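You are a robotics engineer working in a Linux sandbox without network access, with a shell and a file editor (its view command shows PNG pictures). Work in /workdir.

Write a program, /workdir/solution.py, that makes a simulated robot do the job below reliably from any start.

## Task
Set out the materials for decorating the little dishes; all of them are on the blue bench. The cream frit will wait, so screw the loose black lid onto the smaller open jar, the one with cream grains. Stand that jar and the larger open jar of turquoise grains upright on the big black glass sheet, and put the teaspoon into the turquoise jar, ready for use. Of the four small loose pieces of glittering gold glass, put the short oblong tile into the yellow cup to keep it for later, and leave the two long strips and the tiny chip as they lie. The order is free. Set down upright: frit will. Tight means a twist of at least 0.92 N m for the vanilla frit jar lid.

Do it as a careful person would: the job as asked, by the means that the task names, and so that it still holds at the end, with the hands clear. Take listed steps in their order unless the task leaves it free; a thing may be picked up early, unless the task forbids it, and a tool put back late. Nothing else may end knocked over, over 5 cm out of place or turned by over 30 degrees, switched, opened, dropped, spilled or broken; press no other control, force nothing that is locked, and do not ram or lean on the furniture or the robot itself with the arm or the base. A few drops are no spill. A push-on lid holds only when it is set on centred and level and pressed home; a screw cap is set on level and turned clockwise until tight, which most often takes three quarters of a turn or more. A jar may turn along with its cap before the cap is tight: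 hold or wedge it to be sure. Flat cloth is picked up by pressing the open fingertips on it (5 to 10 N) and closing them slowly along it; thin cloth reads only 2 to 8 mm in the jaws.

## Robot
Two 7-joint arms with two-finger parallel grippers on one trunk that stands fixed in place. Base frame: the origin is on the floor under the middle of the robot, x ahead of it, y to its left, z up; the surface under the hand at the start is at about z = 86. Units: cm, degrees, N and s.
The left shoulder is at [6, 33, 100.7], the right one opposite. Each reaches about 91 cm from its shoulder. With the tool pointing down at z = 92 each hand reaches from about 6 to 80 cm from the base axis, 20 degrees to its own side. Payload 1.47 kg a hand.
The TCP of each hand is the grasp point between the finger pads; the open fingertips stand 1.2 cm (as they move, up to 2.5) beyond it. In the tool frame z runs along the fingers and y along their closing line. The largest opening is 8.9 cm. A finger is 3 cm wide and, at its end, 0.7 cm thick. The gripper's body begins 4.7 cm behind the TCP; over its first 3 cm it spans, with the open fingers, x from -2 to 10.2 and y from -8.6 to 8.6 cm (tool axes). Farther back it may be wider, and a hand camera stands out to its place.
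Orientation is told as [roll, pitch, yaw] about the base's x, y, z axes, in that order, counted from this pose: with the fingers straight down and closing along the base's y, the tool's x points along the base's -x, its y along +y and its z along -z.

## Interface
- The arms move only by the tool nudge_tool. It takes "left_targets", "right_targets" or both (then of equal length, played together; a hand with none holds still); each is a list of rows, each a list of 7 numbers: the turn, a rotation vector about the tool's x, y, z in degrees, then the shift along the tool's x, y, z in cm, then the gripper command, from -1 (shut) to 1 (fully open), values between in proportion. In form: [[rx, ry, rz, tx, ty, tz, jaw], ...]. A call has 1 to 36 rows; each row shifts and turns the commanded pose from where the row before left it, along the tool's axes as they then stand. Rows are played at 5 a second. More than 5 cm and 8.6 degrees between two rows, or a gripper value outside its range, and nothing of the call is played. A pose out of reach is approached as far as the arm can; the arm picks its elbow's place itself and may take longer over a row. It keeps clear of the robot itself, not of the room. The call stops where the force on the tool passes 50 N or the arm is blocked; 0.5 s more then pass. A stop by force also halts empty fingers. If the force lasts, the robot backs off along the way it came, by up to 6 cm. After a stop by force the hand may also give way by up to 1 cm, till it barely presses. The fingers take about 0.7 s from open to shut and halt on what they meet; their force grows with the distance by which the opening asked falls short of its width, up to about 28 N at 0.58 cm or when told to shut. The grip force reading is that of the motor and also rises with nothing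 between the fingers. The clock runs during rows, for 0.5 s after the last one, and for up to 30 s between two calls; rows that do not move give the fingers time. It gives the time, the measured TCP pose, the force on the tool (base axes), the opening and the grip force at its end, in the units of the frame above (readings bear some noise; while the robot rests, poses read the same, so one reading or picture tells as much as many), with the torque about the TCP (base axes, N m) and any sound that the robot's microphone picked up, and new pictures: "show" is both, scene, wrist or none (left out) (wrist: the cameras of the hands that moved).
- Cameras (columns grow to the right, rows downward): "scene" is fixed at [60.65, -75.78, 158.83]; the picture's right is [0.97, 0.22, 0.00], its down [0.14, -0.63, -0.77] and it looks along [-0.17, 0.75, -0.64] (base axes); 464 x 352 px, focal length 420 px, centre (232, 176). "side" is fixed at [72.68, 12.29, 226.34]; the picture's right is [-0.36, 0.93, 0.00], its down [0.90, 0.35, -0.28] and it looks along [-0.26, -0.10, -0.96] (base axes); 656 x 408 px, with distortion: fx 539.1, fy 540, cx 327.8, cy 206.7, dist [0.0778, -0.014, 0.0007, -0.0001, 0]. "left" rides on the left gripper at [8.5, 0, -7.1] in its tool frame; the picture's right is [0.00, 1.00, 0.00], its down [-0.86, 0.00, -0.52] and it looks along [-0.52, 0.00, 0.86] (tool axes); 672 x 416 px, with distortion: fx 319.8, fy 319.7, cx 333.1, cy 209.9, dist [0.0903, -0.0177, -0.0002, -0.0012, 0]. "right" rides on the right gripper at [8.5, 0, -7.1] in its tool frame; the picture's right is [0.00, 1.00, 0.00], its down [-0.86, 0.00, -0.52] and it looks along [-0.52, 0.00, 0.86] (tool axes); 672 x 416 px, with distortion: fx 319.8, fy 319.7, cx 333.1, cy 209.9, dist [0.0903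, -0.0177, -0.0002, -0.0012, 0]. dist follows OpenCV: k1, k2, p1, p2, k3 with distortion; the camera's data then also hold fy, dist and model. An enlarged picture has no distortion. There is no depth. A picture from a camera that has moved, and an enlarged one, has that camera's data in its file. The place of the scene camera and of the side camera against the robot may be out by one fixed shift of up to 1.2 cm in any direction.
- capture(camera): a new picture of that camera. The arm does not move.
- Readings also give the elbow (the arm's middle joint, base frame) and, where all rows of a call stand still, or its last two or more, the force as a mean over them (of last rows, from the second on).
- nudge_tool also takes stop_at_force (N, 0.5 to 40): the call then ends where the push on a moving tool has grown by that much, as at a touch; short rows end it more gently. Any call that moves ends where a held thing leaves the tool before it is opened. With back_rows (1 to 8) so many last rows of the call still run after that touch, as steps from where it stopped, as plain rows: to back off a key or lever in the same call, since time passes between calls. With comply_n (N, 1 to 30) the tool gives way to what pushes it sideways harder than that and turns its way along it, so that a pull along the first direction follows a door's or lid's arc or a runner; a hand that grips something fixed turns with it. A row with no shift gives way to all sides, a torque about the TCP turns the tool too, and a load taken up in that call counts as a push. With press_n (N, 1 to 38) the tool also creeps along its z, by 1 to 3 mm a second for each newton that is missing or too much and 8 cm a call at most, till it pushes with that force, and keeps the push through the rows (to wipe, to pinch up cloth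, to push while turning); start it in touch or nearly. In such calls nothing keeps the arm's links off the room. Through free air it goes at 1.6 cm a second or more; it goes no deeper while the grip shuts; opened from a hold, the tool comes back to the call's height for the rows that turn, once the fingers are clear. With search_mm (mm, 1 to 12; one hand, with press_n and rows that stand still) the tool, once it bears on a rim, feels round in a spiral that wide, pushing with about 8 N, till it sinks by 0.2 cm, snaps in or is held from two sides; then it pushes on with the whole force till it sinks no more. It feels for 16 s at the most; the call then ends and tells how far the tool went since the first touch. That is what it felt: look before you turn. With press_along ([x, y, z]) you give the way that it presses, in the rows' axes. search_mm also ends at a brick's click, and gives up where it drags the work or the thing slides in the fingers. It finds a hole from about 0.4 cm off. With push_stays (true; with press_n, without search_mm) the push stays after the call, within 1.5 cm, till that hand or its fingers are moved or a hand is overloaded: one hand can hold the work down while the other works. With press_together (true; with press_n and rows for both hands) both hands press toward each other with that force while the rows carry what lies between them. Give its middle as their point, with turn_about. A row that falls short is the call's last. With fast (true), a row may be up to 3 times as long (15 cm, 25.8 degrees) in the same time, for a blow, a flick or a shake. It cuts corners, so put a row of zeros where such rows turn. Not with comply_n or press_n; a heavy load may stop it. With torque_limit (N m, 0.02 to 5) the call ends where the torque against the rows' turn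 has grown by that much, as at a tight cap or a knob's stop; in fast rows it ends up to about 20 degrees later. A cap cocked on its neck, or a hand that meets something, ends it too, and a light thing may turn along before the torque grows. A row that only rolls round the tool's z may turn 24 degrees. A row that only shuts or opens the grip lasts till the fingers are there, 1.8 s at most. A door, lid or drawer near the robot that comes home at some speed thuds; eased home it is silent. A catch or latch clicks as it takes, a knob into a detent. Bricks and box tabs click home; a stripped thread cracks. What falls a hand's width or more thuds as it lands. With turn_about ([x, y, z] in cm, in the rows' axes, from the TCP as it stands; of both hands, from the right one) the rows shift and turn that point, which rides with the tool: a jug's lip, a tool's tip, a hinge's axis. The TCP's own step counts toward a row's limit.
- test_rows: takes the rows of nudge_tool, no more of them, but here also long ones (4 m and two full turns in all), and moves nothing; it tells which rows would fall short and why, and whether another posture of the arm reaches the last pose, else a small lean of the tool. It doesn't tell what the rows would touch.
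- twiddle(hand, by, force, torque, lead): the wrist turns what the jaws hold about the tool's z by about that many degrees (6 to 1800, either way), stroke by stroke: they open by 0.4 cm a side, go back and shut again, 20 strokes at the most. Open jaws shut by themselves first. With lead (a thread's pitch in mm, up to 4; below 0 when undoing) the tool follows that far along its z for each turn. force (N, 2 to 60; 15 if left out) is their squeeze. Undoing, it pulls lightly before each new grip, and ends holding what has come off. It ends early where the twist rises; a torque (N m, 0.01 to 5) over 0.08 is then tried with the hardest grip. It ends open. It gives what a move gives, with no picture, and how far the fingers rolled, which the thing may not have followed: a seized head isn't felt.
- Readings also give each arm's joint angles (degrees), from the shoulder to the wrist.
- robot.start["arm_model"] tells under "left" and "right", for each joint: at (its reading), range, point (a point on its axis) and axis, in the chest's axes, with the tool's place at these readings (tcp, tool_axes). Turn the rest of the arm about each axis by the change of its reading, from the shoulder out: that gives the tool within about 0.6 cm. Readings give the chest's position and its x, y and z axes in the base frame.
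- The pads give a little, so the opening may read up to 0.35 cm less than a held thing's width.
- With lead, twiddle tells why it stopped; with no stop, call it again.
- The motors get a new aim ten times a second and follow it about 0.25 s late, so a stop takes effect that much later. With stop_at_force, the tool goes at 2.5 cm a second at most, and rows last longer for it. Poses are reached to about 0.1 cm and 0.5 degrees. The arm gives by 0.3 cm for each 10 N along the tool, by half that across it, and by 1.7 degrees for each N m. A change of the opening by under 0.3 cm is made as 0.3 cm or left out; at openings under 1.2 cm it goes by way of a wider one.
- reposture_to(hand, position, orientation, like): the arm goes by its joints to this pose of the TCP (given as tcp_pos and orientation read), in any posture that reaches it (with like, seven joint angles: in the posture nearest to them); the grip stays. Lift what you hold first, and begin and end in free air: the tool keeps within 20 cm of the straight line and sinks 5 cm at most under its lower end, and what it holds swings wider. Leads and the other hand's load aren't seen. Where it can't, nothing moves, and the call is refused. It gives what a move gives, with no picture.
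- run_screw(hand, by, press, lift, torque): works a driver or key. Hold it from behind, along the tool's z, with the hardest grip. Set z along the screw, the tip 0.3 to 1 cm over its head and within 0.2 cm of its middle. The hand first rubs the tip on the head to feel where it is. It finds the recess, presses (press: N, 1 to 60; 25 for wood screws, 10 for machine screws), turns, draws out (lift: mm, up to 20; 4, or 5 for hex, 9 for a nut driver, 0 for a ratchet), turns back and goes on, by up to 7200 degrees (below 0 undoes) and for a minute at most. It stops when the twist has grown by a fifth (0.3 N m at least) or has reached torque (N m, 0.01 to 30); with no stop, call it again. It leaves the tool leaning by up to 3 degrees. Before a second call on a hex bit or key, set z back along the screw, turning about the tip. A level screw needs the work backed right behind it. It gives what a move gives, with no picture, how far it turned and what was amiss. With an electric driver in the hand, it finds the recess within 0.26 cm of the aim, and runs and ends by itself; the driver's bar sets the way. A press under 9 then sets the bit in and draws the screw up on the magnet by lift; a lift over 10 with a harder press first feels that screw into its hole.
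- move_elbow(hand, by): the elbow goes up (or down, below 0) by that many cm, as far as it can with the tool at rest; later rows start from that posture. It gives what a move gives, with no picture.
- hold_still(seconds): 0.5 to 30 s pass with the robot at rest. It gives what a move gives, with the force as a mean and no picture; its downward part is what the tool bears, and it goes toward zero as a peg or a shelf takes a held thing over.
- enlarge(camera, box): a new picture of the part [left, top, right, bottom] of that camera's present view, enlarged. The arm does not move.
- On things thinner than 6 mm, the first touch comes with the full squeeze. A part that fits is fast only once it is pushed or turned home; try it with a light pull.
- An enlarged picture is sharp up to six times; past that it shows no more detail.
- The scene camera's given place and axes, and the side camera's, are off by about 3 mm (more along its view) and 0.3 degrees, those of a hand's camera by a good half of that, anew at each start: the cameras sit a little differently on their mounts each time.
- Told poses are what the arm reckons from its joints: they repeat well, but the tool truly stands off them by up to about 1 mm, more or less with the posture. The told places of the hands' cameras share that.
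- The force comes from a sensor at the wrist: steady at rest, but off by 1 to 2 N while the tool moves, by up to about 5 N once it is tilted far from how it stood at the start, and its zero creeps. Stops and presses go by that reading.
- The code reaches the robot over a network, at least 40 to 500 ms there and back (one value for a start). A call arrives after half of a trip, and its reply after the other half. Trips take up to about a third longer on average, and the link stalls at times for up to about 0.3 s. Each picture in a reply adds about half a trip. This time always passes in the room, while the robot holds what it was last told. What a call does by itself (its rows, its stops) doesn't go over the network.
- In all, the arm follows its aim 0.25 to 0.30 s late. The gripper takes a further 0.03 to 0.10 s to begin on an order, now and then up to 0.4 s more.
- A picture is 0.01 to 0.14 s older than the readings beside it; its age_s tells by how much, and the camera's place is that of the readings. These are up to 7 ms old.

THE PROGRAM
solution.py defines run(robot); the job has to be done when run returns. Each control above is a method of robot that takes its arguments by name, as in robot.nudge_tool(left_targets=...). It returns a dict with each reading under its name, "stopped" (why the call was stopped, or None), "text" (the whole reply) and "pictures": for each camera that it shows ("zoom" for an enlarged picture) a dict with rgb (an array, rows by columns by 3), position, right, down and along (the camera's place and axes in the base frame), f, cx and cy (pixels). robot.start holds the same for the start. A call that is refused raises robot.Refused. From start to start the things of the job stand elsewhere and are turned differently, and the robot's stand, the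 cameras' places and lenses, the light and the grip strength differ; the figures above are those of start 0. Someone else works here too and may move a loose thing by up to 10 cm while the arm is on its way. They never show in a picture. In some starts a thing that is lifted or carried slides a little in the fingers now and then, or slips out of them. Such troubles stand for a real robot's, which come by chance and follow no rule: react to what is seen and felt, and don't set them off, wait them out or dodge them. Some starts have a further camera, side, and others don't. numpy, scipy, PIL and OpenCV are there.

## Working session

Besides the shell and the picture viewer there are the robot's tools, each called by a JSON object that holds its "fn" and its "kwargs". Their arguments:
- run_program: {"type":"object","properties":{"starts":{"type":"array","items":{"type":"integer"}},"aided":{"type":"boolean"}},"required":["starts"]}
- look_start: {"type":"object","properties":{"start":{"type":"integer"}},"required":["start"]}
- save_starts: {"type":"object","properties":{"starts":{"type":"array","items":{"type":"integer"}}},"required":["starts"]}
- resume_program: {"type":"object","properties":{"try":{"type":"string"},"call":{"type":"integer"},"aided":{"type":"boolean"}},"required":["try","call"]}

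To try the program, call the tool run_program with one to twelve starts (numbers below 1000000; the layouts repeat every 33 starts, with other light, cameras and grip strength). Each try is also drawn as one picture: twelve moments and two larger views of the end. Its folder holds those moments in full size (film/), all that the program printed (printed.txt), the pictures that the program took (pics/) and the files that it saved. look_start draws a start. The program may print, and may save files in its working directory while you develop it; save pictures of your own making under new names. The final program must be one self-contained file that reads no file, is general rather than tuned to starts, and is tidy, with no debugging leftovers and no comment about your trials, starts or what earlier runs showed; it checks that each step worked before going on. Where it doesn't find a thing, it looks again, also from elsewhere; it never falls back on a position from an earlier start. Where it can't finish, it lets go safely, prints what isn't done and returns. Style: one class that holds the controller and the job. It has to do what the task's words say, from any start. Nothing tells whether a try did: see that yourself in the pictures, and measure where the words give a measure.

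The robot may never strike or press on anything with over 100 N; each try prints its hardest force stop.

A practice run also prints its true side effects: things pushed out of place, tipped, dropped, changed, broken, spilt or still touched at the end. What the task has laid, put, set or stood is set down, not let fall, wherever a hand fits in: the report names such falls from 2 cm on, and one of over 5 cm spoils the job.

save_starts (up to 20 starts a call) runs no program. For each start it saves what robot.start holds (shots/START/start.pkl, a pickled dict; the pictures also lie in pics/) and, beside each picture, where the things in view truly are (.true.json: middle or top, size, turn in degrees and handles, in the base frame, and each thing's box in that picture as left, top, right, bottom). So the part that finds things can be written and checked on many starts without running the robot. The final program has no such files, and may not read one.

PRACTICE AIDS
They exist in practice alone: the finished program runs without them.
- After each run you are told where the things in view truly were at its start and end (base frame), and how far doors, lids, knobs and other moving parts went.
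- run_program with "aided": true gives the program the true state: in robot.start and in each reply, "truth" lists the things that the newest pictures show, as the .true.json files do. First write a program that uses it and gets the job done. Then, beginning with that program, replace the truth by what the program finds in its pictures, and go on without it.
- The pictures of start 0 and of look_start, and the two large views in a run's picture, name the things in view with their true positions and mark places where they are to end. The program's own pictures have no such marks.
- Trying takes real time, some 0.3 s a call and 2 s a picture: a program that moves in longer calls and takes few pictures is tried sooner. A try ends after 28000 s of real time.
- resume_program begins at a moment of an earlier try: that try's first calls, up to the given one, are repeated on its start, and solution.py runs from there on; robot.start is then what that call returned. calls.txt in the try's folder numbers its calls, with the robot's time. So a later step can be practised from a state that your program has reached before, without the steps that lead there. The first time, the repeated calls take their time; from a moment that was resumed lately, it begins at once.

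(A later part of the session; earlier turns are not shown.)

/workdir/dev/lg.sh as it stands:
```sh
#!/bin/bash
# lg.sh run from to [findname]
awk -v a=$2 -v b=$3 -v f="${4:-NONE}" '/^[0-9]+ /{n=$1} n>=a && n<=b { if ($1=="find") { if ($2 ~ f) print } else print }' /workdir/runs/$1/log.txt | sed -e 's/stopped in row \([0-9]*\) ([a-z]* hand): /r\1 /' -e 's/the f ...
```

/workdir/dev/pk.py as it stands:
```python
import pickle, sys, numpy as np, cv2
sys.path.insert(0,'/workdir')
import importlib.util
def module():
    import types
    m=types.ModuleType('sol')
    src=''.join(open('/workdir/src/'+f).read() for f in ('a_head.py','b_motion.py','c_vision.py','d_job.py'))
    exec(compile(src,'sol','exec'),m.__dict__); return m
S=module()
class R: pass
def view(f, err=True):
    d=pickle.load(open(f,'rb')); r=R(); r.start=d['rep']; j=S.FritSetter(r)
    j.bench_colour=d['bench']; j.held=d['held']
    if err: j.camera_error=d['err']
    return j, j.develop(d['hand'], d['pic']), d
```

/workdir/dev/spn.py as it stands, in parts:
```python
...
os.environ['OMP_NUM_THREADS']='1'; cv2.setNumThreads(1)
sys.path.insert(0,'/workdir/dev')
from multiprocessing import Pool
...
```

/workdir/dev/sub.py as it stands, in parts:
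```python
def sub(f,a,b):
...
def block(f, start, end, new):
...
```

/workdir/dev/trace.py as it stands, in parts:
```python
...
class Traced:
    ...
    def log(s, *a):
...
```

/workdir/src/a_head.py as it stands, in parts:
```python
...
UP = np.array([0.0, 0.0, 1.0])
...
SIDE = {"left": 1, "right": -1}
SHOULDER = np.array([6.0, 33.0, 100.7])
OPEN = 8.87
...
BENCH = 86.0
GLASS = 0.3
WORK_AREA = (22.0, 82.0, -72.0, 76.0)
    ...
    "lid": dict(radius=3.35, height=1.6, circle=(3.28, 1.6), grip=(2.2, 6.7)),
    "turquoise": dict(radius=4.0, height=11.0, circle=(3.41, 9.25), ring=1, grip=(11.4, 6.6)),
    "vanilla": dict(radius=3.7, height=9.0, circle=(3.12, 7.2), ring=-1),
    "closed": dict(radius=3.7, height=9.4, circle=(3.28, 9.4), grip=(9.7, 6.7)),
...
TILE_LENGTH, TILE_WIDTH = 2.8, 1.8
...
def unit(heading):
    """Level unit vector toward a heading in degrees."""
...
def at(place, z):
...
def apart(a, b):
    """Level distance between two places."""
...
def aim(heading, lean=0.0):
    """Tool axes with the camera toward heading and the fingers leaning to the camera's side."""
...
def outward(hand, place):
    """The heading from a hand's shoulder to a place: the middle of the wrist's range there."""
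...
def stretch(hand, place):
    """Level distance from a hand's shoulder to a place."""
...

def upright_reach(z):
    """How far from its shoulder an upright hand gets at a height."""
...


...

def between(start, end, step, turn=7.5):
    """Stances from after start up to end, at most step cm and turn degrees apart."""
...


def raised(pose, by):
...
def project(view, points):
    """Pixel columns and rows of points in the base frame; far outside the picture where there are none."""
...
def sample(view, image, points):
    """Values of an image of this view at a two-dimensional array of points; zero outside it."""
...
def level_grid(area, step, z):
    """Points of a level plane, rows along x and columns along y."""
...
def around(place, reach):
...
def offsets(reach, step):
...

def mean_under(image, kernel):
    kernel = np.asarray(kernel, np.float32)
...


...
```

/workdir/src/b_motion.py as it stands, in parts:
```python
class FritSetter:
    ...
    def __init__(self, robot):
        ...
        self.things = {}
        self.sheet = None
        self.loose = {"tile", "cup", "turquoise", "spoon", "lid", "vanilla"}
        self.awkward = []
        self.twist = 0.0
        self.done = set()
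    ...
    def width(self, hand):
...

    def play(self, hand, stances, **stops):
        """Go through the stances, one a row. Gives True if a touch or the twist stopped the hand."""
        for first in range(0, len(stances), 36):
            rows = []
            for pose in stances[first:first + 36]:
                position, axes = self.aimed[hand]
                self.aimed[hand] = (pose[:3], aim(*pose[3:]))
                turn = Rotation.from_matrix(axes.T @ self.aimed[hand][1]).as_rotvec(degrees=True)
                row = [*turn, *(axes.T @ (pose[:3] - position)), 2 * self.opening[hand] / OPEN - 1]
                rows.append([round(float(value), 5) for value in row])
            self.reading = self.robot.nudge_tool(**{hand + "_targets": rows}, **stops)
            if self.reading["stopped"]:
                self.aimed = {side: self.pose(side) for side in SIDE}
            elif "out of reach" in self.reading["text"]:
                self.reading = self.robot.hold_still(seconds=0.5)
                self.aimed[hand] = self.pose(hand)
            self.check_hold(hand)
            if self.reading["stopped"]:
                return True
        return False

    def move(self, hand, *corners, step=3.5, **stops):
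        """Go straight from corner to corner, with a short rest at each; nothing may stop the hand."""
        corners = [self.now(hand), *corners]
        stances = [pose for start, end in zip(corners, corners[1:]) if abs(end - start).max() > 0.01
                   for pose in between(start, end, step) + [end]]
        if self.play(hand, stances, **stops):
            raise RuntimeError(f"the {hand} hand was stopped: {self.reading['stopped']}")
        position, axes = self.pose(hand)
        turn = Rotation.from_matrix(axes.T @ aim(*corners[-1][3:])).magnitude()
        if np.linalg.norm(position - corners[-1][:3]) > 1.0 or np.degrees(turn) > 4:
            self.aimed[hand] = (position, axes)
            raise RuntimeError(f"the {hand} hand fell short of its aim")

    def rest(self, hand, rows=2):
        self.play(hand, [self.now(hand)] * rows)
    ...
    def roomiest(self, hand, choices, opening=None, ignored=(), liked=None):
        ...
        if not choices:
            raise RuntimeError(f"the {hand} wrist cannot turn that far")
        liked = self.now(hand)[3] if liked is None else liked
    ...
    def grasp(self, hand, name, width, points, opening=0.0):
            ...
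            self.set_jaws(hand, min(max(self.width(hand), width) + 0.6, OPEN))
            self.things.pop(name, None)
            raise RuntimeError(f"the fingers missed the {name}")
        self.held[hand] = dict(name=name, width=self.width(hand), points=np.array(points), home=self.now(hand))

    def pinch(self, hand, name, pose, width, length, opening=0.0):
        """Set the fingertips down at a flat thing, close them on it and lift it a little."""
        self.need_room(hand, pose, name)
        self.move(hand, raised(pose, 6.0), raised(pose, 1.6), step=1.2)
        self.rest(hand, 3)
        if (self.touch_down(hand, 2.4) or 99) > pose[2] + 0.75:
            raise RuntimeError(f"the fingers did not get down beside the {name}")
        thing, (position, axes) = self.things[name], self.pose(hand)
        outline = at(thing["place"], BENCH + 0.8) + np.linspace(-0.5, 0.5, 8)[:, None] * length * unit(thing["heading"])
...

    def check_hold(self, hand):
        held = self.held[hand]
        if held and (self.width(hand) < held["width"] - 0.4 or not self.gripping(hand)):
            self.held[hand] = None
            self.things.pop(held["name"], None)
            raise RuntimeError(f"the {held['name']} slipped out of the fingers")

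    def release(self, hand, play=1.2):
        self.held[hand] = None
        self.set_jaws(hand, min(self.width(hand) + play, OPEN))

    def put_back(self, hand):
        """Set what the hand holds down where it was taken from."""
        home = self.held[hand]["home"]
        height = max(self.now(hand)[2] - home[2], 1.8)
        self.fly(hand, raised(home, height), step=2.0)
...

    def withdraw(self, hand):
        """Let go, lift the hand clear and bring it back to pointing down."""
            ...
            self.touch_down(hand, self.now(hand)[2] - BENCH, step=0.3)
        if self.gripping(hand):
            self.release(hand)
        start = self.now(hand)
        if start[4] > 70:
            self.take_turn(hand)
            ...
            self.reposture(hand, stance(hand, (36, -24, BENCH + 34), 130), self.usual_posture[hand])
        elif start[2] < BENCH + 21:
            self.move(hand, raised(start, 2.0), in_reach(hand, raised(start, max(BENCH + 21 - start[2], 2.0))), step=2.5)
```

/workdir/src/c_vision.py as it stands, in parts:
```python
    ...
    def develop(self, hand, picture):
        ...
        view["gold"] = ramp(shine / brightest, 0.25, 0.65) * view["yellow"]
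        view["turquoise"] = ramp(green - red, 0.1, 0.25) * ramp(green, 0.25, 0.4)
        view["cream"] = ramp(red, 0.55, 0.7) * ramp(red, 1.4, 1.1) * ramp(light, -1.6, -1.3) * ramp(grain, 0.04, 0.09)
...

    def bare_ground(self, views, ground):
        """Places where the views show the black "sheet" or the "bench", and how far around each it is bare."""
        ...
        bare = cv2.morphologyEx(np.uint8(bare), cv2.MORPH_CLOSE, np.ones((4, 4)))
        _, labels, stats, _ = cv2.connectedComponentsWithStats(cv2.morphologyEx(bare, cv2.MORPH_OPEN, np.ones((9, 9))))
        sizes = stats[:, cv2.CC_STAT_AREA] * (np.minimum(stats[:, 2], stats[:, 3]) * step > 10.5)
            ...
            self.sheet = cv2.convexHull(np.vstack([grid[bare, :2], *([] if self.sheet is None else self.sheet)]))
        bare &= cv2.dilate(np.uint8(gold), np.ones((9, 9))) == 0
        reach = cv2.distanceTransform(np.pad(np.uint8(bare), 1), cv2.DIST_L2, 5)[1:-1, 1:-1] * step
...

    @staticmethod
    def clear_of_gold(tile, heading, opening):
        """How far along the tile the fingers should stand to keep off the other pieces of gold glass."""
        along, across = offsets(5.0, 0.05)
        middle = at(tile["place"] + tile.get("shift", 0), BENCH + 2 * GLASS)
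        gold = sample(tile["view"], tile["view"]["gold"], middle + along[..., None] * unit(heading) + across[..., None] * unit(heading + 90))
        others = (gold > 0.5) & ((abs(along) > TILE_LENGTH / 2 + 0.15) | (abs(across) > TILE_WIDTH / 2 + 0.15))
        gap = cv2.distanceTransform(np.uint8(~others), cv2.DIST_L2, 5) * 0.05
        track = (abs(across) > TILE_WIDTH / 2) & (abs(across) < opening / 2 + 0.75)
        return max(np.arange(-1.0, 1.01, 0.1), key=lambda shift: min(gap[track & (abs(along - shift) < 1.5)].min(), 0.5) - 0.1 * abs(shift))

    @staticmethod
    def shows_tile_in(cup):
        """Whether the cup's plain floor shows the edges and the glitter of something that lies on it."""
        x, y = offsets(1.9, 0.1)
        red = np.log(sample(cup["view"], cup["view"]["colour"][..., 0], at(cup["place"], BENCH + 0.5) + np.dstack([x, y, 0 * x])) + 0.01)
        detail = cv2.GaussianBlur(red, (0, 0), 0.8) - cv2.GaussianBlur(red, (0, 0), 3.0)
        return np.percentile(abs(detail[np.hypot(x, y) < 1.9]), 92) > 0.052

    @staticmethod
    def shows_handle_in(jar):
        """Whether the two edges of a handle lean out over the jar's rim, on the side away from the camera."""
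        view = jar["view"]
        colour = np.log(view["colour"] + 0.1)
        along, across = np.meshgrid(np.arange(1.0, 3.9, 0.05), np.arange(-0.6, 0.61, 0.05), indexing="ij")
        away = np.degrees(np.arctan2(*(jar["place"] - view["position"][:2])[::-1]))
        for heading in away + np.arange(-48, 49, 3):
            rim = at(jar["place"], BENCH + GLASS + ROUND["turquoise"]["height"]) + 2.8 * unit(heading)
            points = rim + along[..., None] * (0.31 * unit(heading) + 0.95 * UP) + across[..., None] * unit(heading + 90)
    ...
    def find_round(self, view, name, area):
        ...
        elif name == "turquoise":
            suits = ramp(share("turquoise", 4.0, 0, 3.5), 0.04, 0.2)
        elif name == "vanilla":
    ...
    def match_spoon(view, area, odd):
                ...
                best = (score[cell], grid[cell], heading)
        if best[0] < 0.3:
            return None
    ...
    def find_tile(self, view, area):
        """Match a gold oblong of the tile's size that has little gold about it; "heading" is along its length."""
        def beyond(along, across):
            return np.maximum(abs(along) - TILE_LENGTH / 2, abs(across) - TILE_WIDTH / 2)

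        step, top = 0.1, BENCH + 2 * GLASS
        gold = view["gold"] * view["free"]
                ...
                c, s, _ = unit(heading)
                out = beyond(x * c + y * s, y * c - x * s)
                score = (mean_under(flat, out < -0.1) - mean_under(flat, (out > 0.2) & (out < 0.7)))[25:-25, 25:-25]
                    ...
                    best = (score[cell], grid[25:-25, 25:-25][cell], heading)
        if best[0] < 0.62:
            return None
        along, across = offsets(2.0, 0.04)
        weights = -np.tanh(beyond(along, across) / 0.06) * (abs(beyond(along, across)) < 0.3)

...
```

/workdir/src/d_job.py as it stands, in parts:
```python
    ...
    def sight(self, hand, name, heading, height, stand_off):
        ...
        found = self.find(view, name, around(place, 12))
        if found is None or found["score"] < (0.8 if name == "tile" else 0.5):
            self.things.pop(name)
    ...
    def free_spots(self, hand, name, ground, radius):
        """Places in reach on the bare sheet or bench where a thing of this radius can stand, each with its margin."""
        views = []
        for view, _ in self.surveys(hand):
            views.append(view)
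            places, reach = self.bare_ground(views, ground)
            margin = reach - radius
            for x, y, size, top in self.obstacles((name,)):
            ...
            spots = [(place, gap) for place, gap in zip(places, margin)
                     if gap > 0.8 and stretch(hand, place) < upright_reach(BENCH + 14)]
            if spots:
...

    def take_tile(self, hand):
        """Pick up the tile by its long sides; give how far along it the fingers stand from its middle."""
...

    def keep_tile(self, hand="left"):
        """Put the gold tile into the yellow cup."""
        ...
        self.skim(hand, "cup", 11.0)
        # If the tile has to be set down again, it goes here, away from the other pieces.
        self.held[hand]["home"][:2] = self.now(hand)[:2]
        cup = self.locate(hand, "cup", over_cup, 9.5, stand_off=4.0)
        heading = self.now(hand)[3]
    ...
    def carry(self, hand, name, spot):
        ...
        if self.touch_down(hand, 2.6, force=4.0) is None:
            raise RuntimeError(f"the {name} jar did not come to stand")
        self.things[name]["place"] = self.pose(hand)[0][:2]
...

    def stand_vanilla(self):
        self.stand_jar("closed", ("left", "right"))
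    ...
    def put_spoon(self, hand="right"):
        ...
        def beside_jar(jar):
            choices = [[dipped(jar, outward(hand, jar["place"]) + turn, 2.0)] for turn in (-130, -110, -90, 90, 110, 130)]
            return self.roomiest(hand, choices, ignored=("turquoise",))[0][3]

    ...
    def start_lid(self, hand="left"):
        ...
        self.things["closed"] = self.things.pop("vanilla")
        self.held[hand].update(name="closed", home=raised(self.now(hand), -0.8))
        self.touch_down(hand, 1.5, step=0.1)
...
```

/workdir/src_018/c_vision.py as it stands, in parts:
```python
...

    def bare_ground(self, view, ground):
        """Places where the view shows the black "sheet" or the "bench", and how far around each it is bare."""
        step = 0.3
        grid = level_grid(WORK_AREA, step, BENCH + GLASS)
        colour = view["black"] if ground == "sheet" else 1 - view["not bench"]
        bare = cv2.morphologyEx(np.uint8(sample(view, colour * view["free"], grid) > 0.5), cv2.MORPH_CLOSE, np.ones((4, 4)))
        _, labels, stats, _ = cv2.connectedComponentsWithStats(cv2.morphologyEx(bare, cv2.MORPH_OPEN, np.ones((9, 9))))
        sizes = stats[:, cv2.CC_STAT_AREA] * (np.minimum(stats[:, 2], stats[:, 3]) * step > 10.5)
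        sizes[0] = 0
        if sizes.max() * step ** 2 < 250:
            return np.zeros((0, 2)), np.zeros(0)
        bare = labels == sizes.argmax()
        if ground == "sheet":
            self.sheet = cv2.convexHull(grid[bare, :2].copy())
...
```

```bash
cd /workdir && cp -r src src_026 && cat > /tmp/e1.py <<'E'
import sys; sys.path.insert(0,'/workdir/dev')
from sub import *
block(A, 'def upright_reach(z):', 'def between(', '''def overreach(hand, pose):
    """By how much a stance lies beyond the arm's reach; below zero where it lies within."""
    fingers = aim(*pose[3:])[:, 2]
    arm = pose[:3] - 24.7 * fingers - SHOULDER * [1, SIDE[hand], 1]
    return np.hypot(arm @ fingers, np.linalg.norm(np.cross(arm, fingers)) - 7.6) - 64.0


def in_reach(hand, pose, most=99.0):
    """The stance itself or, where the arm cannot get to it, the nearest one toward the shoulder."""
    while stretch(hand, pose) > (30 if overreach(hand, pose) > 0 else most):
        pose = pose - np.array([*0.2 * unit(outward(hand, pose)), 0, 0])
    return pose


''')
block(B, '    def play(self, hand, stances, **stops):', '    def rest(', '''    def play(self, hand, stances, **stops):
        """Go through the stances, one a row, as far as they are in reach. Gives True if a touch or the twist stopped the hand."""
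        for first in range(0, len(stances), 36):
            frames = [self.aimed[hand], *((pose[:3], aim(*pose[3:])) for pose in stances[first:first + 36])]
            rows = [[*Rotation.from_matrix(axes.T @ next_axes).as_rotvec(degrees=True), *(axes.T @ (next_position - position)),
                     2 * self.opening[hand] / OPEN - 1] for (position, axes), (next_position, next_axes) in zip(frames, frames[1:])]
            self.reading = self.robot.nudge_tool(**{hand + "_targets": np.round(rows, 5).tolist()}, **stops)
            self.aimed[hand] = frames[-1]
            stopped, short = bool(self.reading["stopped"]), "out of reach" in self.reading["text"]
            if stopped:
                self.aimed = {side: self.pose(side) for side in SIDE}
            elif short:
                self.reading = self.robot.hold_still(seconds=0.5)
                self.aimed[hand] = self.pose(hand)
            self.check_hold(hand)
            if stopped or short:
                return stopped
        return False

    def move(self, hand, *corners, step=3.5, **stops):
        """Go straight from corner to corner, with a short rest at each; nothing may stop the hand."""
        corners, stances = [self.now(hand), *corners], []
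        for start, end in zip(corners, corners[1:]):
            if abs(end - start).max() > 0.01:
                stances += [in_reach(hand, pose) for pose in between(start, end, step)[:-1]] + [end, end]
        if self.play(hand, stances, **stops):
            raise RuntimeError(f"the {hand} hand was stopped: {self.reading['stopped']}")
        position, axes = self.pose(hand)
        turn = Rotation.from_matrix(axes.T @ aim(*corners[-1][3:])).magnitude()
        if np.linalg.norm(position - corners[-1][:3]) > 1.0 or np.degrees(turn) > 4:
            self.aimed[hand] = (position, axes)
            raise RuntimeError(f"the {hand} hand fell short of its aim")

''')
block(B, '    def check_hold(self, hand):', '    def release(', '''    def check_hold(self, hand):
        """See that the load is still held as it was taken, and note the last low stance, where it can be set down."""
        held, pose = self.held[hand], self.now(hand)
        if held and pose[2] < held["low"][2] + 2.5:
            held["low"] = raised(pose, held["low"][2] - pose[2])
        if held and (self.width(hand) < held["width"] - 0.4 or not self.gripping(hand)):
            self.things.pop(held["name"], None)
            self.reading = self.robot.hold_still(seconds=1.0)
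            held["width"] = self.width(hand)
            if held["width"] > 0.15 and self.gripping(hand):
                raise RuntimeError(f"the {held['name']} slid in the fingers")
            self.held[hand] = None
            raise RuntimeError(f"the {held['name']} slipped out of the fingers")

''')
sub(B, 'points=np.array(points), home=self.now(hand))', 'points=np.array(points), low=self.now(hand))')
block(B, '    def put_back(self, hand):', '    def withdraw(', '''    def set_down(self, hand):
        """Set what the hand holds down where it was last carried low."""
        held = self.held[hand]
        height = self.now(hand)[2] - held["low"][2]
        if height > 2.5:
            self.fly(hand, raised(held["low"], height), step=2.0)
        self.touch_down(hand, height + 1.0, step=0.3)
        self.release(hand, 0.6)
        self.things.pop(held["name"], None)

    def free_hands(self):
        """After a setback: set down what is held and draw both hands up clear of everything."""
        for hand in SIDE:
            for action in (self.set_down, self.set_down, self.withdraw, self.withdraw):
                try:
                    if action == self.withdraw or self.held[hand]:
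                        action(hand)
                except (RuntimeError, self.robot.Refused) as trouble:
                    print(f"While freeing the {hand} hand: {trouble}")

''')
sub(B, '''        if self.gripping(hand):
            self.release(hand)
        start = self.now(hand)
''', '''        if self.gripping(hand) or self.opening[hand] < self.width(hand) - 0.2:
            self.release(hand)
        start = self.now(hand)
''')
sub(B, 'elif start[2] < BENCH + 21:', 'elif start[2] < BENCH + 20.5:')
sub(D, '''        # If the tile has to be set down again, it goes here, away from the other pieces.
        self.held[hand]["home"][:2] = self.now(hand)[:2]
''', '')
sub(D, 'self.held[hand].update(name="closed", home=raised(self.now(hand), -0.8))', 'self.held[hand].update(name="closed", low=raised(self.now(hand), -0.8))')
sub(D, 'stretch(hand, place) < upright_reach(BENCH + 14)]', 'overreach(hand, np.array([*place, BENCH + 14, 0, 0])) < 0]')
sub(D, '''            choices = [[dipped(jar, outward(hand, jar["place"]) + turn, 2.0)] for turn in (-130, -110, -90, 90, 110, 130)]
            return''', '''            headings = outward(hand, jar["place"]) + np.array([-150, -130, -110, -90, 90, 110, 130, 150])
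            choices = [[dipped(jar, heading, 2.0)] for heading in headings if overreach(hand, dipped(jar, heading, 13.0)) < -0.5]
            return''')
sub(B, 'raise RuntimeError(f"the {hand} wrist cannot turn that far")', 'raise RuntimeError(f"the {hand} arm cannot take the stance that is needed")')

# ground that has been seen bare stays known
sub(B, '''        self.sheet = None
''', '''        self.sheet = None
        self.seen_as = dict.fromkeys(("sheet", "bench", "gold"), False)
''')
block(C, '    def bare_ground(self, views, ground):', '        _, labels, stats', '''    def bare_ground(self, view, ground):
        """Places where the black "sheet" or the "bench" shows in this view or earlier ones, and how far around it is bare."""
        step = 0.3
        grid = level_grid(WORK_AREA, step, BENCH + GLASS)
        seen = sample(view, (view["black"] if ground == "sheet" else 1 - view["not bench"]) * view["free"], grid) > 0.5
        for *place, radius, top in self.obstacles(()):
            scale = (view["position"][2] - BENCH) / (view["position"][2] - top)
            hidden = view["position"][:2] + scale * (place - view["position"][:2])
            seen &= np.linalg.norm(grid[..., :2] - hidden, axis=2) > scale * radius
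        self.seen_as[ground] |= seen
        self.seen_as["gold"] |= sample(view, view["gold"], grid) > 0.3
        bare = cv2.morphologyEx(np.uint8(self.seen_as[ground]), cv2.MORPH_CLOSE, np.ones((4, 4)))
''')
sub(C, 'cv2.dilate(np.uint8(gold), np.ones((9, 9)))', 'cv2.dilate(np.uint8(self.seen_as["gold"]), np.ones((9, 9)))')
sub(D, '''        views = []
        for view, _ in self.surveys(hand):
            views.append(view)
            places, reach = self.bare_ground(views, ground)
''', '''        for view, _ in self.surveys(hand):
            places, reach = self.bare_ground(view, ground)
''')
E
python3 /tmp/e1.py; cat dev/sub.py; grep -n "home\|upright_reach\|put_back" src/*.py
cat > /tmp/gap.py <<'E'
import sys,glob,re; sys.path.insert(0,'/workdir/dev')
from pk import *
for d in sorted(glob.glob('/workdir/runs/02[36]_start*')):
    L=open(d+'/log.txt').read().split('\n')
    caps=[int(l.split()[0]) for l in L if 'take_tile>locate>sight capture' in l]
    out=[]
    for n in caps[1::2][:3]:
        j,v,dd=view(f'{d}/v{n:03d}_left.pkl',err=False)
        p=j.pose('left')[0]
        t=j.find_tile(v,S.around(p,5))
        if not t: out.append(None); continue
        along,across=S.offsets(5.0,0.05); h=t['heading']
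        gold=S.sample(v,v['gold'],S.at(t['place'],86.6)+along[...,None]*S.unit(h)+across[...,None]*S.unit(h+90))
        others=(gold>0.5)&((abs(along)>1.55)|(abs(across)>1.05))
        gap=cv2.distanceTransform(np.uint8(~others),cv2.DIST_L2,5)*0.05
        track=(abs(across)>0.9)&(abs(across)<2.35/2+0.75)
        g=[(round(float(min(gap[track&(abs(along-s)<1.5)].min(),9)),2),round(s,1)) for s in np.arange(-1,1.01,.1)]
        out.append(max(g,key=lambda a:min(a[0],.5)-.1*abs(a[1])))
    print(d[-12:],out)
E
python3 /tmp/gap.py
```

```text
def sub(f,a,b):
    f='/workdir/'+f; s=open(f).read(); assert s.count(a)==1,(f,a,s.count(a)); open(f,'w').write(s.replace(a,b))
A,B,C,D='src/a_head.py','src/b_motion.py','src/c_vision.py','src/d_job.py'
def block(f, start, end, new):
    f='/workdir/'+f; s=open(f).read(); a=s.index(start); b=s.index(end, a); open(f,'w').write(s[:a]+new+s[b:])
023_start100 [(0.27, np.float64(1.0))]
023_start101 [(0.27, np.float64(1.0))]
023_start102 [(0.25, np.float64(0.9))]
023_start103 [(0.25, np.float64(0.8)), (0.66, np.float64(-0.0))]
023_start104 [(0.27, np.float64(1.0))]
023_start105 [(0.26, np.float64(1.0))]
023_start106 [(0.31, np.float64(1.0))]
023_start107 [(0.25, np.float64(0.6))]
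023_start108 [(0.31, np.float64(1.0))]
023_start109 [(0.22, np.float64(1.0))]
023_start110 [(0.3, np.float64(1.0))]
023_start111 [(0.3, np.float64(1.0))]
026_start112 [(0.25, np.float64(0.9))]
026_start113 [(0.33, np.float64(1.0))]
026_start114 [(0.25, np.float64(1.0))]
026_start115 [(0.25, np.float64(1.0))]
026_start116 [(0.2, np.float64(0.8))]
026_start117 [(0.2, np.float64(0.8)), (0.35, np.float64(1.0))]
026_start118 [(0.2, np.float64(1.0))]
026_start119 [(0.25, np.float64(1.0))]
026_start120 [(0.26, np.float64(1.0))]
026_start121 [(0.25, np.float64(0.8))]
026_start122 [(0.2, np.float64(0.9)), (0.0, np.float64(-0.0)), (0.0, np.float64(-0.0))]
026_start123 [(0.25, np.float64(0.8))]
```

```bash
cd /workdir && cat > /tmp/e2.py <<'E'
import sys; sys.path.insert(0,'/workdir/dev')
from sub import *
block(C, '    @staticmethod\n    def clear_of_gold(', '    @staticmethod\n    def shows_tile_in(', '''    @staticmethod
    def gold_gaps(tile):
        """Cells counted along and across the tile, and the distance from each to the other pieces of gold glass."""
        along, across = offsets(6.0, 0.05)
        points = (at(tile["place"] + tile["shift"], BENCH + 2 * GLASS) + along[..., None] * unit(tile["heading"])
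                  + across[..., None] * unit(tile["heading"] + 90))
        others = (sample(tile["view"], tile["view"]["gold"], points) > 0.5) & (beyond_tile(along, across) > 0.15)
        return along, across, cv2.distanceTransform(np.uint8(~others), cv2.DIST_L2, 5) * 0.05

    def clear_of_gold(self, tile, opening):
        """The shift along the tile that keeps the fingers off the other pieces, and the gap that they leave there."""
        along, across, gap = self.gold_gaps(tile)
        track = (abs(across) > TILE_WIDTH / 2) & (abs(across) < opening / 2 + 0.75)
        gaps = {shift: min(gap[track & (abs(along - shift) < 1.5)].min(), 0.5) for shift in np.linspace(-1.0, 1.0, 21)}
        best = max(gaps, key=lambda shift: gaps[shift] - 0.1 * abs(shift))
        return best * unit(tile["heading"]), gaps[best]

    def way_from_gold(self, tile):
        """The level direction in which the tile gets clear of the other pieces soonest."""
        along, across, gap = self.gold_gaps(tile)

        def clearance(turn):
            shifts = np.outer([0.6, 1.2, 1.8, 2.4], unit(turn)[:2])
            return sum(min(gap[beyond_tile(along - x, across - y) < 0].min(), 2.0) for x, y in shifts)

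        return unit(tile["heading"] + max(range(0, 360, 15), key=clearance))

''')
sub(C, '''        def beyond(along, across):
            return np.maximum(abs(along) - TILE_LENGTH / 2, abs(across) - TILE_WIDTH / 2)

''', '')
sub(C, 'out = beyond(x * c + y * s, y * c - x * s)', 'out = beyond_tile(x * c + y * s, y * c - x * s)')
sub(C, '-np.tanh(beyond(along, across) / 0.06) * (abs(beyond(along, across)) < 0.3)', '-np.tanh(beyond_tile(along, across) / 0.06) * (abs(beyond_tile(along, across)) < 0.3)')
sub(A, 'def mean_under(', '''def beyond_tile(along, across):
    """How far points, counted from the tile's middle, lie outside its outline."""
    return np.maximum(abs(along) - TILE_LENGTH / 2, abs(across) - TILE_WIDTH / 2)


def mean_under(''')
sub(B, '''        self.awkward = []
''', '''        self.missed = set()
        self.awkward = []
''')
sub(B, '''            self.things.pop(name, None)
            raise RuntimeError(f"the fingers missed the {name}")''', '''            self.things.pop(name, None)
            self.missed.add(name)
            raise RuntimeError(f"the fingers missed the {name}")''')
sub(B, '''    def pinch(self, hand, name, pose, width, length, opening=0.0):
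        """Set the fingertips down at a flat thing, close them on it and lift it a little."""
        self.need_room(hand, pose, name)
        self.move(hand, raised(pose, 6.0), raised(pose, 1.6), step=1.2)
        self.rest(hand, 3)
        if (self.touch_down(hand, 2.4) or 99) > pose[2] + 0.75:
            raise RuntimeError(f"the fingers did not get down beside the {name}")
''', '''    def land(self, hand, name, pose):
        """Come down softly until the fingertips touch at a flat thing."""
        self.need_room(hand, pose, name)
        self.move(hand, raised(pose, 6.0), raised(pose, 1.6), step=1.2)
        self.rest(hand, 3)
        if (self.touch_down(hand, 2.4) or 99) > pose[2] + 0.75:
            raise RuntimeError(f"the fingers did not get down to the {name}")

    def pinch(self, hand, name, pose, width, length, opening=0.0):
        """Set the fingertips down beside a flat thing, close them on it and lift it a little."""
        self.land(hand, name, pose)
''')
block(D, '    def take_tile(self, hand):', '    def keep_tile(', '''    def draw_tile_clear(self, hand, pose, way):
        """Press the shut fingertips on the tile and slide it along a way."""
        self.set_jaws(hand, 0.0)
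        self.land(hand, "tile", pose + [*(0.3 * way + GLASS * UP), 0, 0])
        start = self.now(hand)
        self.play(hand, [start] * 3 + between(start, start + [*2.5 * way, 0, 0], 0.2), press_n=4.0)
        self.aimed[hand] = self.pose(hand)
        self.move(hand, raised(self.now(hand), 2.0), step=0.5)
        self.things["tile"]["place"] += 2.5 * way[:2]
        self.missed.discard("tile")

    def take_tile(self, hand):
        """Pick up the tile by its long sides; give how far along it the fingers stand from its middle."""
        lengthwise, crosswise = [(0, 0), (0, 180)], [(0, 90), (0, -90)]
        for _ in range(3):
            self.set_jaws(hand, TILE_WIDTH + 0.55)
            tile = self.locate(hand, "tile", lambda _: self.roomiest_grip(hand, "tile", lengthwise)[3], 11.0, twice=True)
            middle = self.roomiest_grip(hand, "tile", lengthwise)
            shift, gap = self.clear_of_gold(tile, self.width(hand))
            pose = middle + [*shift, 0, 0]
            if self.room(hand, [pose], ignored=("tile",)) < 0.3:
                self.make_room(hand, "tile", pose, crosswise, TILE_LENGTH, TILE_LENGTH)
            elif gap < 0.12 or "tile" in self.missed:
                self.draw_tile_clear(hand, middle, self.way_from_gold(tile))
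            else:
                self.pinch(hand, "tile", pose, TILE_WIDTH, TILE_LENGTH, TILE_WIDTH - 0.3)
                return shift @ unit(pose[3])
        raise RuntimeError("there is no room at the tile")

''')
E
python3 /tmp/e2.py; cat dev/build.sh; ls dev; cat > dev/x_tile.py <<'E'


_run = run
def run(robot):
    def only(self):
        try:
            self.keep_tile()
        except RuntimeError as e:
            print("setback", e); self.free_hands(); self.keep_tile()
        print("ok")
    FritSetter.run = only
    _run(robot)
E
dev/build.sh dev dev/x_tile.py; sed -n 20,24p runs/026_start122/calls.txt
```

```text
#!/bin/bash
cd /workdir
cat src/a_head.py src/b_motion.py src/c_vision.py src/d_job.py > solution.py
[ "$1" = dev ] && cat dev/trace.py >> solution.py
[ -n "$2" ] && cat $2 >> solution.py
python3 -c "import ast;ast.parse(open('solution.py').read())" && wc -l solution.py
all.txt
base.py
build.sh
common.py
crop.py
e1.py
e2.py
e3.py
e4.py
e5.py
e6.py
e7.py
fstat.py
holds.py
inj.py
kin.py
lg.sh
m.py
mont.py
pk.py
spn.py
st.py
sub.py
trace.py
vis.py
vt.py
vv.py
x_elbow.py
x_hold.py
x_seat.py
x_sheet.py
1301 solution.py
20 52.7 s nudge_tool
21 54.9 s reposture_to
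22 55.9 s nudge_tool
23 56.0 s capture
24 62.0 s nudge_tool
```

{"fn": "resume_program", "kwargs": {"try": "026_start122", "call": 17, "aided": true}}

```text
start 122: the program ran to its end; ended at 128 s after 40 calls; force stops 0; side effects: none; picture: runs/027_start122/film.png
truly, at the start (base frame, cm): dichroic glass tile middle [66.3, 8.7, 86.4], turned -123.0 degrees; frit cup middle [28.6, 28.5, 88.8], turned 151.0 degrees; vanilla frit jar middle [46.1, -1.8, 90.5], turned -152.0 degrees; big black glass sheet middle [66.4, -5.7, 86.1], turned -90.0 degrees; turquoise frit jar middle [42.9, -22.4, 91.5], turned -111.0 degrees; teaspoon middle [40.9, -49.7, 86.7], turned 16.0 degrees; vanilla frit jar lid middle [41.0, 9.0, 86.8], turned -90.0 degrees
truly, at the end (base frame, cm): dichroic glass tile middle [28.8, 29.1, 86.5], turned -131.0 degrees; frit cup middle [28.5, 28.7, 88.8], turned 151.0 degrees; vanilla frit jar middle [46.1, -1.8, 90.5], turned -152.0 degrees; big black glass sheet middle [66.4, -5.7, 86.1], turned -90.0 degrees; turquoise frit jar middle [42.9, -22.4, 91.5], turned -111.0 degrees; teaspoon middle [40.9, -49.7, 86.7], turned 16.0 degrees; vanilla frit jar lid middle [41.0, 9.0, 86.8], turned -90.0 degrees; black glass square middle [58.5, -62.5, 86.1], turned -89.0 degrees; fused white glass blank middle [57.2, -75.5, 86.3], turned -92.0 degrees; clear glass square middle [58.5, -50.5, 86.1], turned -93.0 degrees; wide dichroic glass strip middle [63.5, 7.9, 86.4], turned 129.0 degrees
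ok
```

```bash
cd /workdir && W=230 dev/lg.sh 027_start122 9 30 'tile' | grep -v None
```

```text
9 take_tile>L>s CAP tile[66.6,8.5,86.4]/-130/0 cup[28.6,28.5,88.8]/151/0 van[46.1,-1.8,90.5]/-152/0 tur[42.9,-22.4,91.5]/-111/0 spn[40.9,-49.7,86.7]/16/0 lid[41.0,9.0,86.8]/-90/0
        find tile {'place': [66.49, 8.34], 'heading': 49.41, 'score': 0.9}
10 67.5 L>s>fly l n26 p=[66.49,8.37,96.9] o=[0.0,-0.1,-130.4] F=[0.1,-0.2,0.0] M=[0.03,0.03,0.01] w=2.36 g=0.1 q7=60 
11 take_tile>L>s CAP tile[66.6,8.5,86.4]/-130/0 cup[28.6,28.5,88.8]/151/0 van[46.1,-1.8,90.5]/-152/0 tur[42.9,-22.4,91.5]/-111/0 spn[40.9,-49.7,86.7]/16/0 lid[41.0,9.0,86.8]/-90/0
        find tile {'place': [66.66, 8.6], 'heading': 49.38, 'score': 0.9}
12 69.3 take_tile>draw_tile_clear>set_jaws l n2 p=[66.49,8.37,96.9] o=[0.0,-0.1,-130.5] F=[0.1,-0.2,0.0] M=[0.02,0.02,0.01] w=0.0 g=23.0 q7=59 
13 71.5 take_tile>draw_tile_clear>land l n8 p=[66.65,8.8,90.27] o=[0.0,-0.1,-130.5] F=[0.1,-0.4,0.1] M=[0.07,0.02,0.01] w=0.0 g=22.4 q7=57 
14 72.8 take_tile>draw_tile_clear>land l n3 p=[66.66,8.82,90.3] o=[0.0,-0.1,-130.4] F=[0.2,-0.5,-0.1] M=[0.07,0.04,0.01] w=0.0 g=22.7 q7=57 
15 75.6 draw_tile_clear>land>touch_down l n17 p=[66.68,8.83,89.04] o=[0.0,-0.1,-130.5] F=[0.2,-0.2,0.4] M=[0.04,0.02,0.0] w=0.0 g=21.8 q7=56 STOP r11 touch
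16 79.4 keep_tile>take_tile>draw_tile_clear l n16 p=[67.11,11.22,89.03] o=[0.2,-0.1,-130.6] F=[-0.1,-2.2,4.6] M=[0.03,0.06,0.0] w=0.0 g=21.9 q7=54 
17 81.0 keep_tile>take_tile>draw_tile_clear l n5 p=[67.15,11.36,90.8] o=[0.0,-0.1,-130.4] F=[-0.1,-0.4,-0.3] M=[0.06,-0.01,0.0] w=0.0 g=22.5 q7=55 
18 82.3 keep_tile>take_tile>set_jaws l n2 p=[67.12,11.34,90.79] o=[-0.3,0.0,-130.4] F=[0.0,-0.2,-0.2] M=[0.03,0.01,0.0] w=2.4 g=0.1 q7=55 
19 88.1 L>s>fly l n26 p=[67.05,11.02,96.79] o=[0.2,-0.1,49.6] F=[0.2,-0.4,-0.1] M=[0.05,0.03,0.01] w=2.4 g=0.1 q7=-114 
20 take_tile>L>s CAP tile[67.0,10.7,86.4]/-131/0 cup[28.6,28.5,88.8]/151/0 van[46.1,-1.8,90.5]/-152/0 tur[42.9,-22.4,91.5]/-111/0 spn[40.9,-49.7,86.7]/16/0 lid[41.0,9.0,86.8]/-90/0
        find tile {'place': [67.04, 10.71], 'heading': 48.91, 'score': 0.99}
21 94.2 L>s>fly l n25 p=[67.07,10.79,96.81] o=[-0.3,0.2,-130.9] F=[-0.1,-0.4,-0.2] M=[0.06,0.01,0.0] w=2.4 g=0.1 q7=57 
22 take_tile>L>s CAP tile[67.0,10.7,86.4]/-131/0 cup[28.6,28.5,88.8]/151/0 van[46.1,-1.8,90.5]/-152/0 tur[42.9,-22.4,91.5]/-111/0 spn[40.9,-49.7,86.7]/16/0 lid[41.0,9.0,86.8]/-90/0
        find tile {'place': [67.01, 10.71], 'heading': 49.24, 'score': 0.99}
23 97.1 take_tile>pinch>land l n9 p=[66.97,10.8,89.82] o=[-0.4,0.1,-130.5] F=[-0.1,-0.1,-0.4] M=[0.03,0.01,0.01] w=2.4 g=0.0 q7=55 
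24 98.4 take_tile>pinch>land l n3 p=[66.98,10.8,89.84] o=[-0.3,0.1,-130.5] F=[-0.1,-0.3,-0.4] M=[0.05,-0.01,0.0] w=2.4 g=0.1 q7=55 
25 101.0 pinch>land>touch_down l n17 p=[67.06,10.83,88.84] o=[-0.3,0.1,-130.5] F=[-0.5,0.1,0.6] M=[0.01,-0.03,0.01] w=2.4 g=0.1 q7=55 STOP r10 touch
26 102.0 pinch>grasp>set_jaws l n2 p=[67.06,10.83,88.85] o=[0.1,-0.1,-130.5] F=[0.0,-0.3,-0.1] M=[0.05,0.01,-0.01] w=1.8 g=7.9 q7=55 
27 102.8 take_tile>pinch>grasp l n1 p=[67.05,10.82,88.85] o=[0.2,0.0,-130.5] F=[0.0,-0.3,0.1] M=[0.06,0.02,0.0] w=1.8 g=8.4 q7=55 
28 104.3 keep_tile>take_tile>pinch l n4 p=[67.03,10.8,90.66] o=[0.2,0.0,-130.5] F=[0.2,-0.3,-0.2] M=[0.06,0.05,0.01] w=1.8 g=8.0 q7=56 
29 105.6 keep_tile>skim>lift_elbow l n0 p=[67.0,10.73,90.68] o=[0.1,0.1,-130.7] F=[0.0,0.0,0.1] M=[-0.01,0.02,0.0] w=1.8 g=7.9 q7=65 
     | left hand out of reach, approached as far as the arm can: row 1
30 112.5 only>keep_tile>skim l n31 p=[40.1,23.22,90.64] o=[0.1,0.1,-130.7] F=[0.0,-0.2,0.2] M=[0.03,0.01,0.01] w=1.8 g=7.8 q7=69 
```

```bash
cd /workdir && cat > /tmp/syn.py <<'E'
import sys,glob; sys.path.insert(0,'/workdir/dev')
from pk import *
j,v,d=view('/workdir/runs/026_start122/v007_left.pkl',err=False)
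t=j.find_tile(v,S.around((66,8.5),5)); print(t)
def poly(c,h,gr=0):
    return np.int32(np.round(16*np.column_stack(S.project(v,[S.at(c,86.6)+a*(1.4+gr)*S.unit(h)+b*(0.9+gr)*S.unit(h+90) for a,b in ((1,1),(1,-1),(-1,-1),(-1,1))]))))
base=v['gold'].copy(); cv2.fillConvexPoly(base,poly(t['place'],t['heading'],0.15),0.0,shift=4)
import types,re
src=open('/workdir/src/c_vision.py').read()
w=dict(v,gold=base); print('no tile',j.find_tile(w,S.around((66,8.5),12)))
rng=np.random.default_rng(0); res=[]
for i in range(60):
    c=np.array([64.0,8.0])+rng.uniform(-2.8,2.8,2); h=57+rng.uniform(-25,25)
    g=base.copy(); cv2.fillConvexPoly(g,poly(c,h),1.0,shift=4)
    f=j.find_tile(dict(v,gold=g),S.around(c,8))
    res.append((f['score'],S.apart(f['place'],c),abs((f['heading']-h+90)%180-90)) if f else (0,9,9))
res=np.array(sorted(res)); print(np.round(res[::3],2).tolist())
E
python3 /tmp/syn.py
cat > /tmp/fp.py <<'E'
import sys,glob; sys.path.insert(0,'/workdir/dev')
import pk
from pk import *
src=''.join(open('/workdir/src/'+f).read() for f in ('a_head.py','b_motion.py','c_vision.py','d_job.py')).replace('if best[0] < 0.62:','if best[0] < 0.3:')
exec(compile(src,'s','exec'),S.__dict__)
out=[]
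for d in sorted(glob.glob('/workdir/runs/026_start1[12]*'))[:10]:
    for f in sorted(glob.glob(d+'/v*.pkl'))[9::2]:
        j,v,dd=view(f); t=j.find_tile(v,S.WORK_AREA)
        if t: out.append((round(t['score'],2),f[-26:],np.round(t['place']).tolist()))
for o in sorted(out)[::-1][:14]: print(o)
E
python3 /tmp/fp.py
```

```text
{'place': array([66.38906077,  8.82971012]), 'heading': np.float64(57.05400779449687), 'score': 0.8825239539146423}
no tile None
[[0.62, 1.46, 1.03], [0.7, 0.06, 0.23], [0.73, 0.03, 0.61], [0.75, 0.06, 1.46], [0.76, 0.06, 0.17], [0.77, 0.07, 1.68], [0.78, 0.23, 0.03], [0.79, 0.01, 0.42], [0.8, 0.03, 0.75], [0.81, 0.0, 0.83], [0.82, 0.01, 1.51], [0.83, 0.02, 0.86], [0.85, 0.0, 0.82], [0.86, 0.01, 0.96], [0.88, 0.1, 1.36], [0.91, 0.01, 0.42], [0.92, 0.01, 0.81], [0.92, 0.02, 0.29], [1.0, 0.01, 0.06], [1.0, 0.01, 0.22]]
(0.92, '026_start117/v032_left.pkl', [67.0, 14.0])
(0.79, '026_start117/v198_left.pkl', [66.0, 11.0])
(0.75, '26_start117/v071_right.pkl', [66.0, 10.0])
(0.75, '26_start114/v184_right.pkl', [62.0, 14.0])
(0.73, '26_start114/v061_right.pkl', [66.0, 11.0])
(0.73, '26_start113/v054_right.pkl', [66.0, 16.0])
(0.72, '026_start120/v140_left.pkl', [66.0, 16.0])
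(0.72, '026_start117/v184_left.pkl', [66.0, 11.0])
(0.72, '026_start113/v160_left.pkl', [66.0, 16.0])
(0.71, '026_start116/v145_left.pkl', [66.0, 6.0])
(0.71, '026_start115/v139_left.pkl', [71.0, 11.0])
(0.71, '026_start112/v145_left.pkl', [71.0, 16.0])
(0.7, '026_start116/v073_left.pkl', [49.0, 48.0])
(0.69, '26_start114/v073_right.pkl', [66.0, 11.0])
```

```bash
cd /workdir && cat > /tmp/syn2.py <<'E'
import sys,glob; sys.path.insert(0,'/workdir/dev')
from pk import *
src=''.join(open('/workdir/src/'+f).read() for f in ('a_head.py','b_motion.py','c_vision.py','d_job.py')).replace('if best[0] < 0.62:','if best[0] < 0.2:')
exec(compile(src,'s','exec'),S.__dict__)
out=[]
for d in sorted(glob.glob('/workdir/runs/02[36]_start*')):
    L=open(d+'/log.txt').read().split('\n')
    caps=[int(l.split()[0]) for l in L if 'take_tile>locate>sight capture' in l]
    for n in caps[:2]:
        j,v,dd=view(f'{d}/v{n:03d}_left.pkl',err=False)
        t=j.find_tile(v,S.around(j.pose('left')[0],5))
        def poly(c,h,gr=0):
            return np.int32(np.round(16*np.column_stack(S.project(v,[S.at(c,86.6)+a*(1.4+gr)*S.unit(h)+b*(0.9+gr)*S.unit(h+90) for a,b in ((1,1),(1,-1),(-1,-1),(-1,1))]))))
        base=v['gold'].copy(); cv2.fillConvexPoly(base,poly(t['place'],t['heading'],0.15),0.0,shift=4)
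        f=j.find_tile(dict(v,gold=base),S.around(t['place'],12))
        out.append((round(t['score'],2),round(f['score'],2) if f else 0))
print(min(o[0] for o in out),sorted(o[1] for o in out)[-10:])
E
python3 /tmp/syn2.py
```

```text
0.65 [0.54, 0.54, 0.54, 0.54, 0.54, 0.54, 0.55, 0.55, 0.55, 0.56]
```

```bash
cd /workdir && python3 - <<'E'
import sys,re; sys.path.insert(0,'/workdir/dev')
from sub import *
sub(D,'(0.8 if name == "tile" else 0.5)','(0.68 if name == "tile" else 0.5)')
for f in (A,B,C,D):
    s=open(f).read()
    s=s.replace('view["turquoise"]','view[@T]').replace('share("turquoise"','share(@T')
    s=s.replace('"turquoise"','"turquoise jar"').replace('"vanilla"','"cream jar"').replace('"closed"','"closed jar"').replace('@T','"turquoise"')
    s=s.replace('the {name} jar','the {name}').replace('stand_vanilla','stand_cream')
    open(f,'w').write(s)
E
dev/build.sh dev; awk 'length>130{print FILENAME":"FNR": "length}' src/*.py; grep -n "vanilla" src/*.py
```

```text
1289 solution.py
src/b_motion.py:50: 132
src/c_vision.py:96: 137
```

```bash
cd /workdir && python3 - <<'E'
import sys,re; sys.path.insert(0,'/workdir/dev')
from sub import *
sub(B,'"""Go through the stances, one a row, as far as they are in reach. Gives True if a touch or the twist stopped the hand."""','"""Go through the stances, one a row, while they are in reach. Gives True if a touch or a twist stopped the hand."""')
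sub(C,'''        red = np.log(sample(cup["view"], cup["view"]["colour"][..., 0], at(cup["place"], BENCH + 0.5) + np.dstack([x, y, 0 * x])) + 0.01)
''','''        floor = at(cup["place"], BENCH + 0.5) + np.dstack([x, y, 0 * x])
        red = np.log(sample(cup["view"], cup["view"]["colour"][..., 0], floor) + 0.01)
''')
E
dev/build.sh dev
```

```text
1290 solution.py
```

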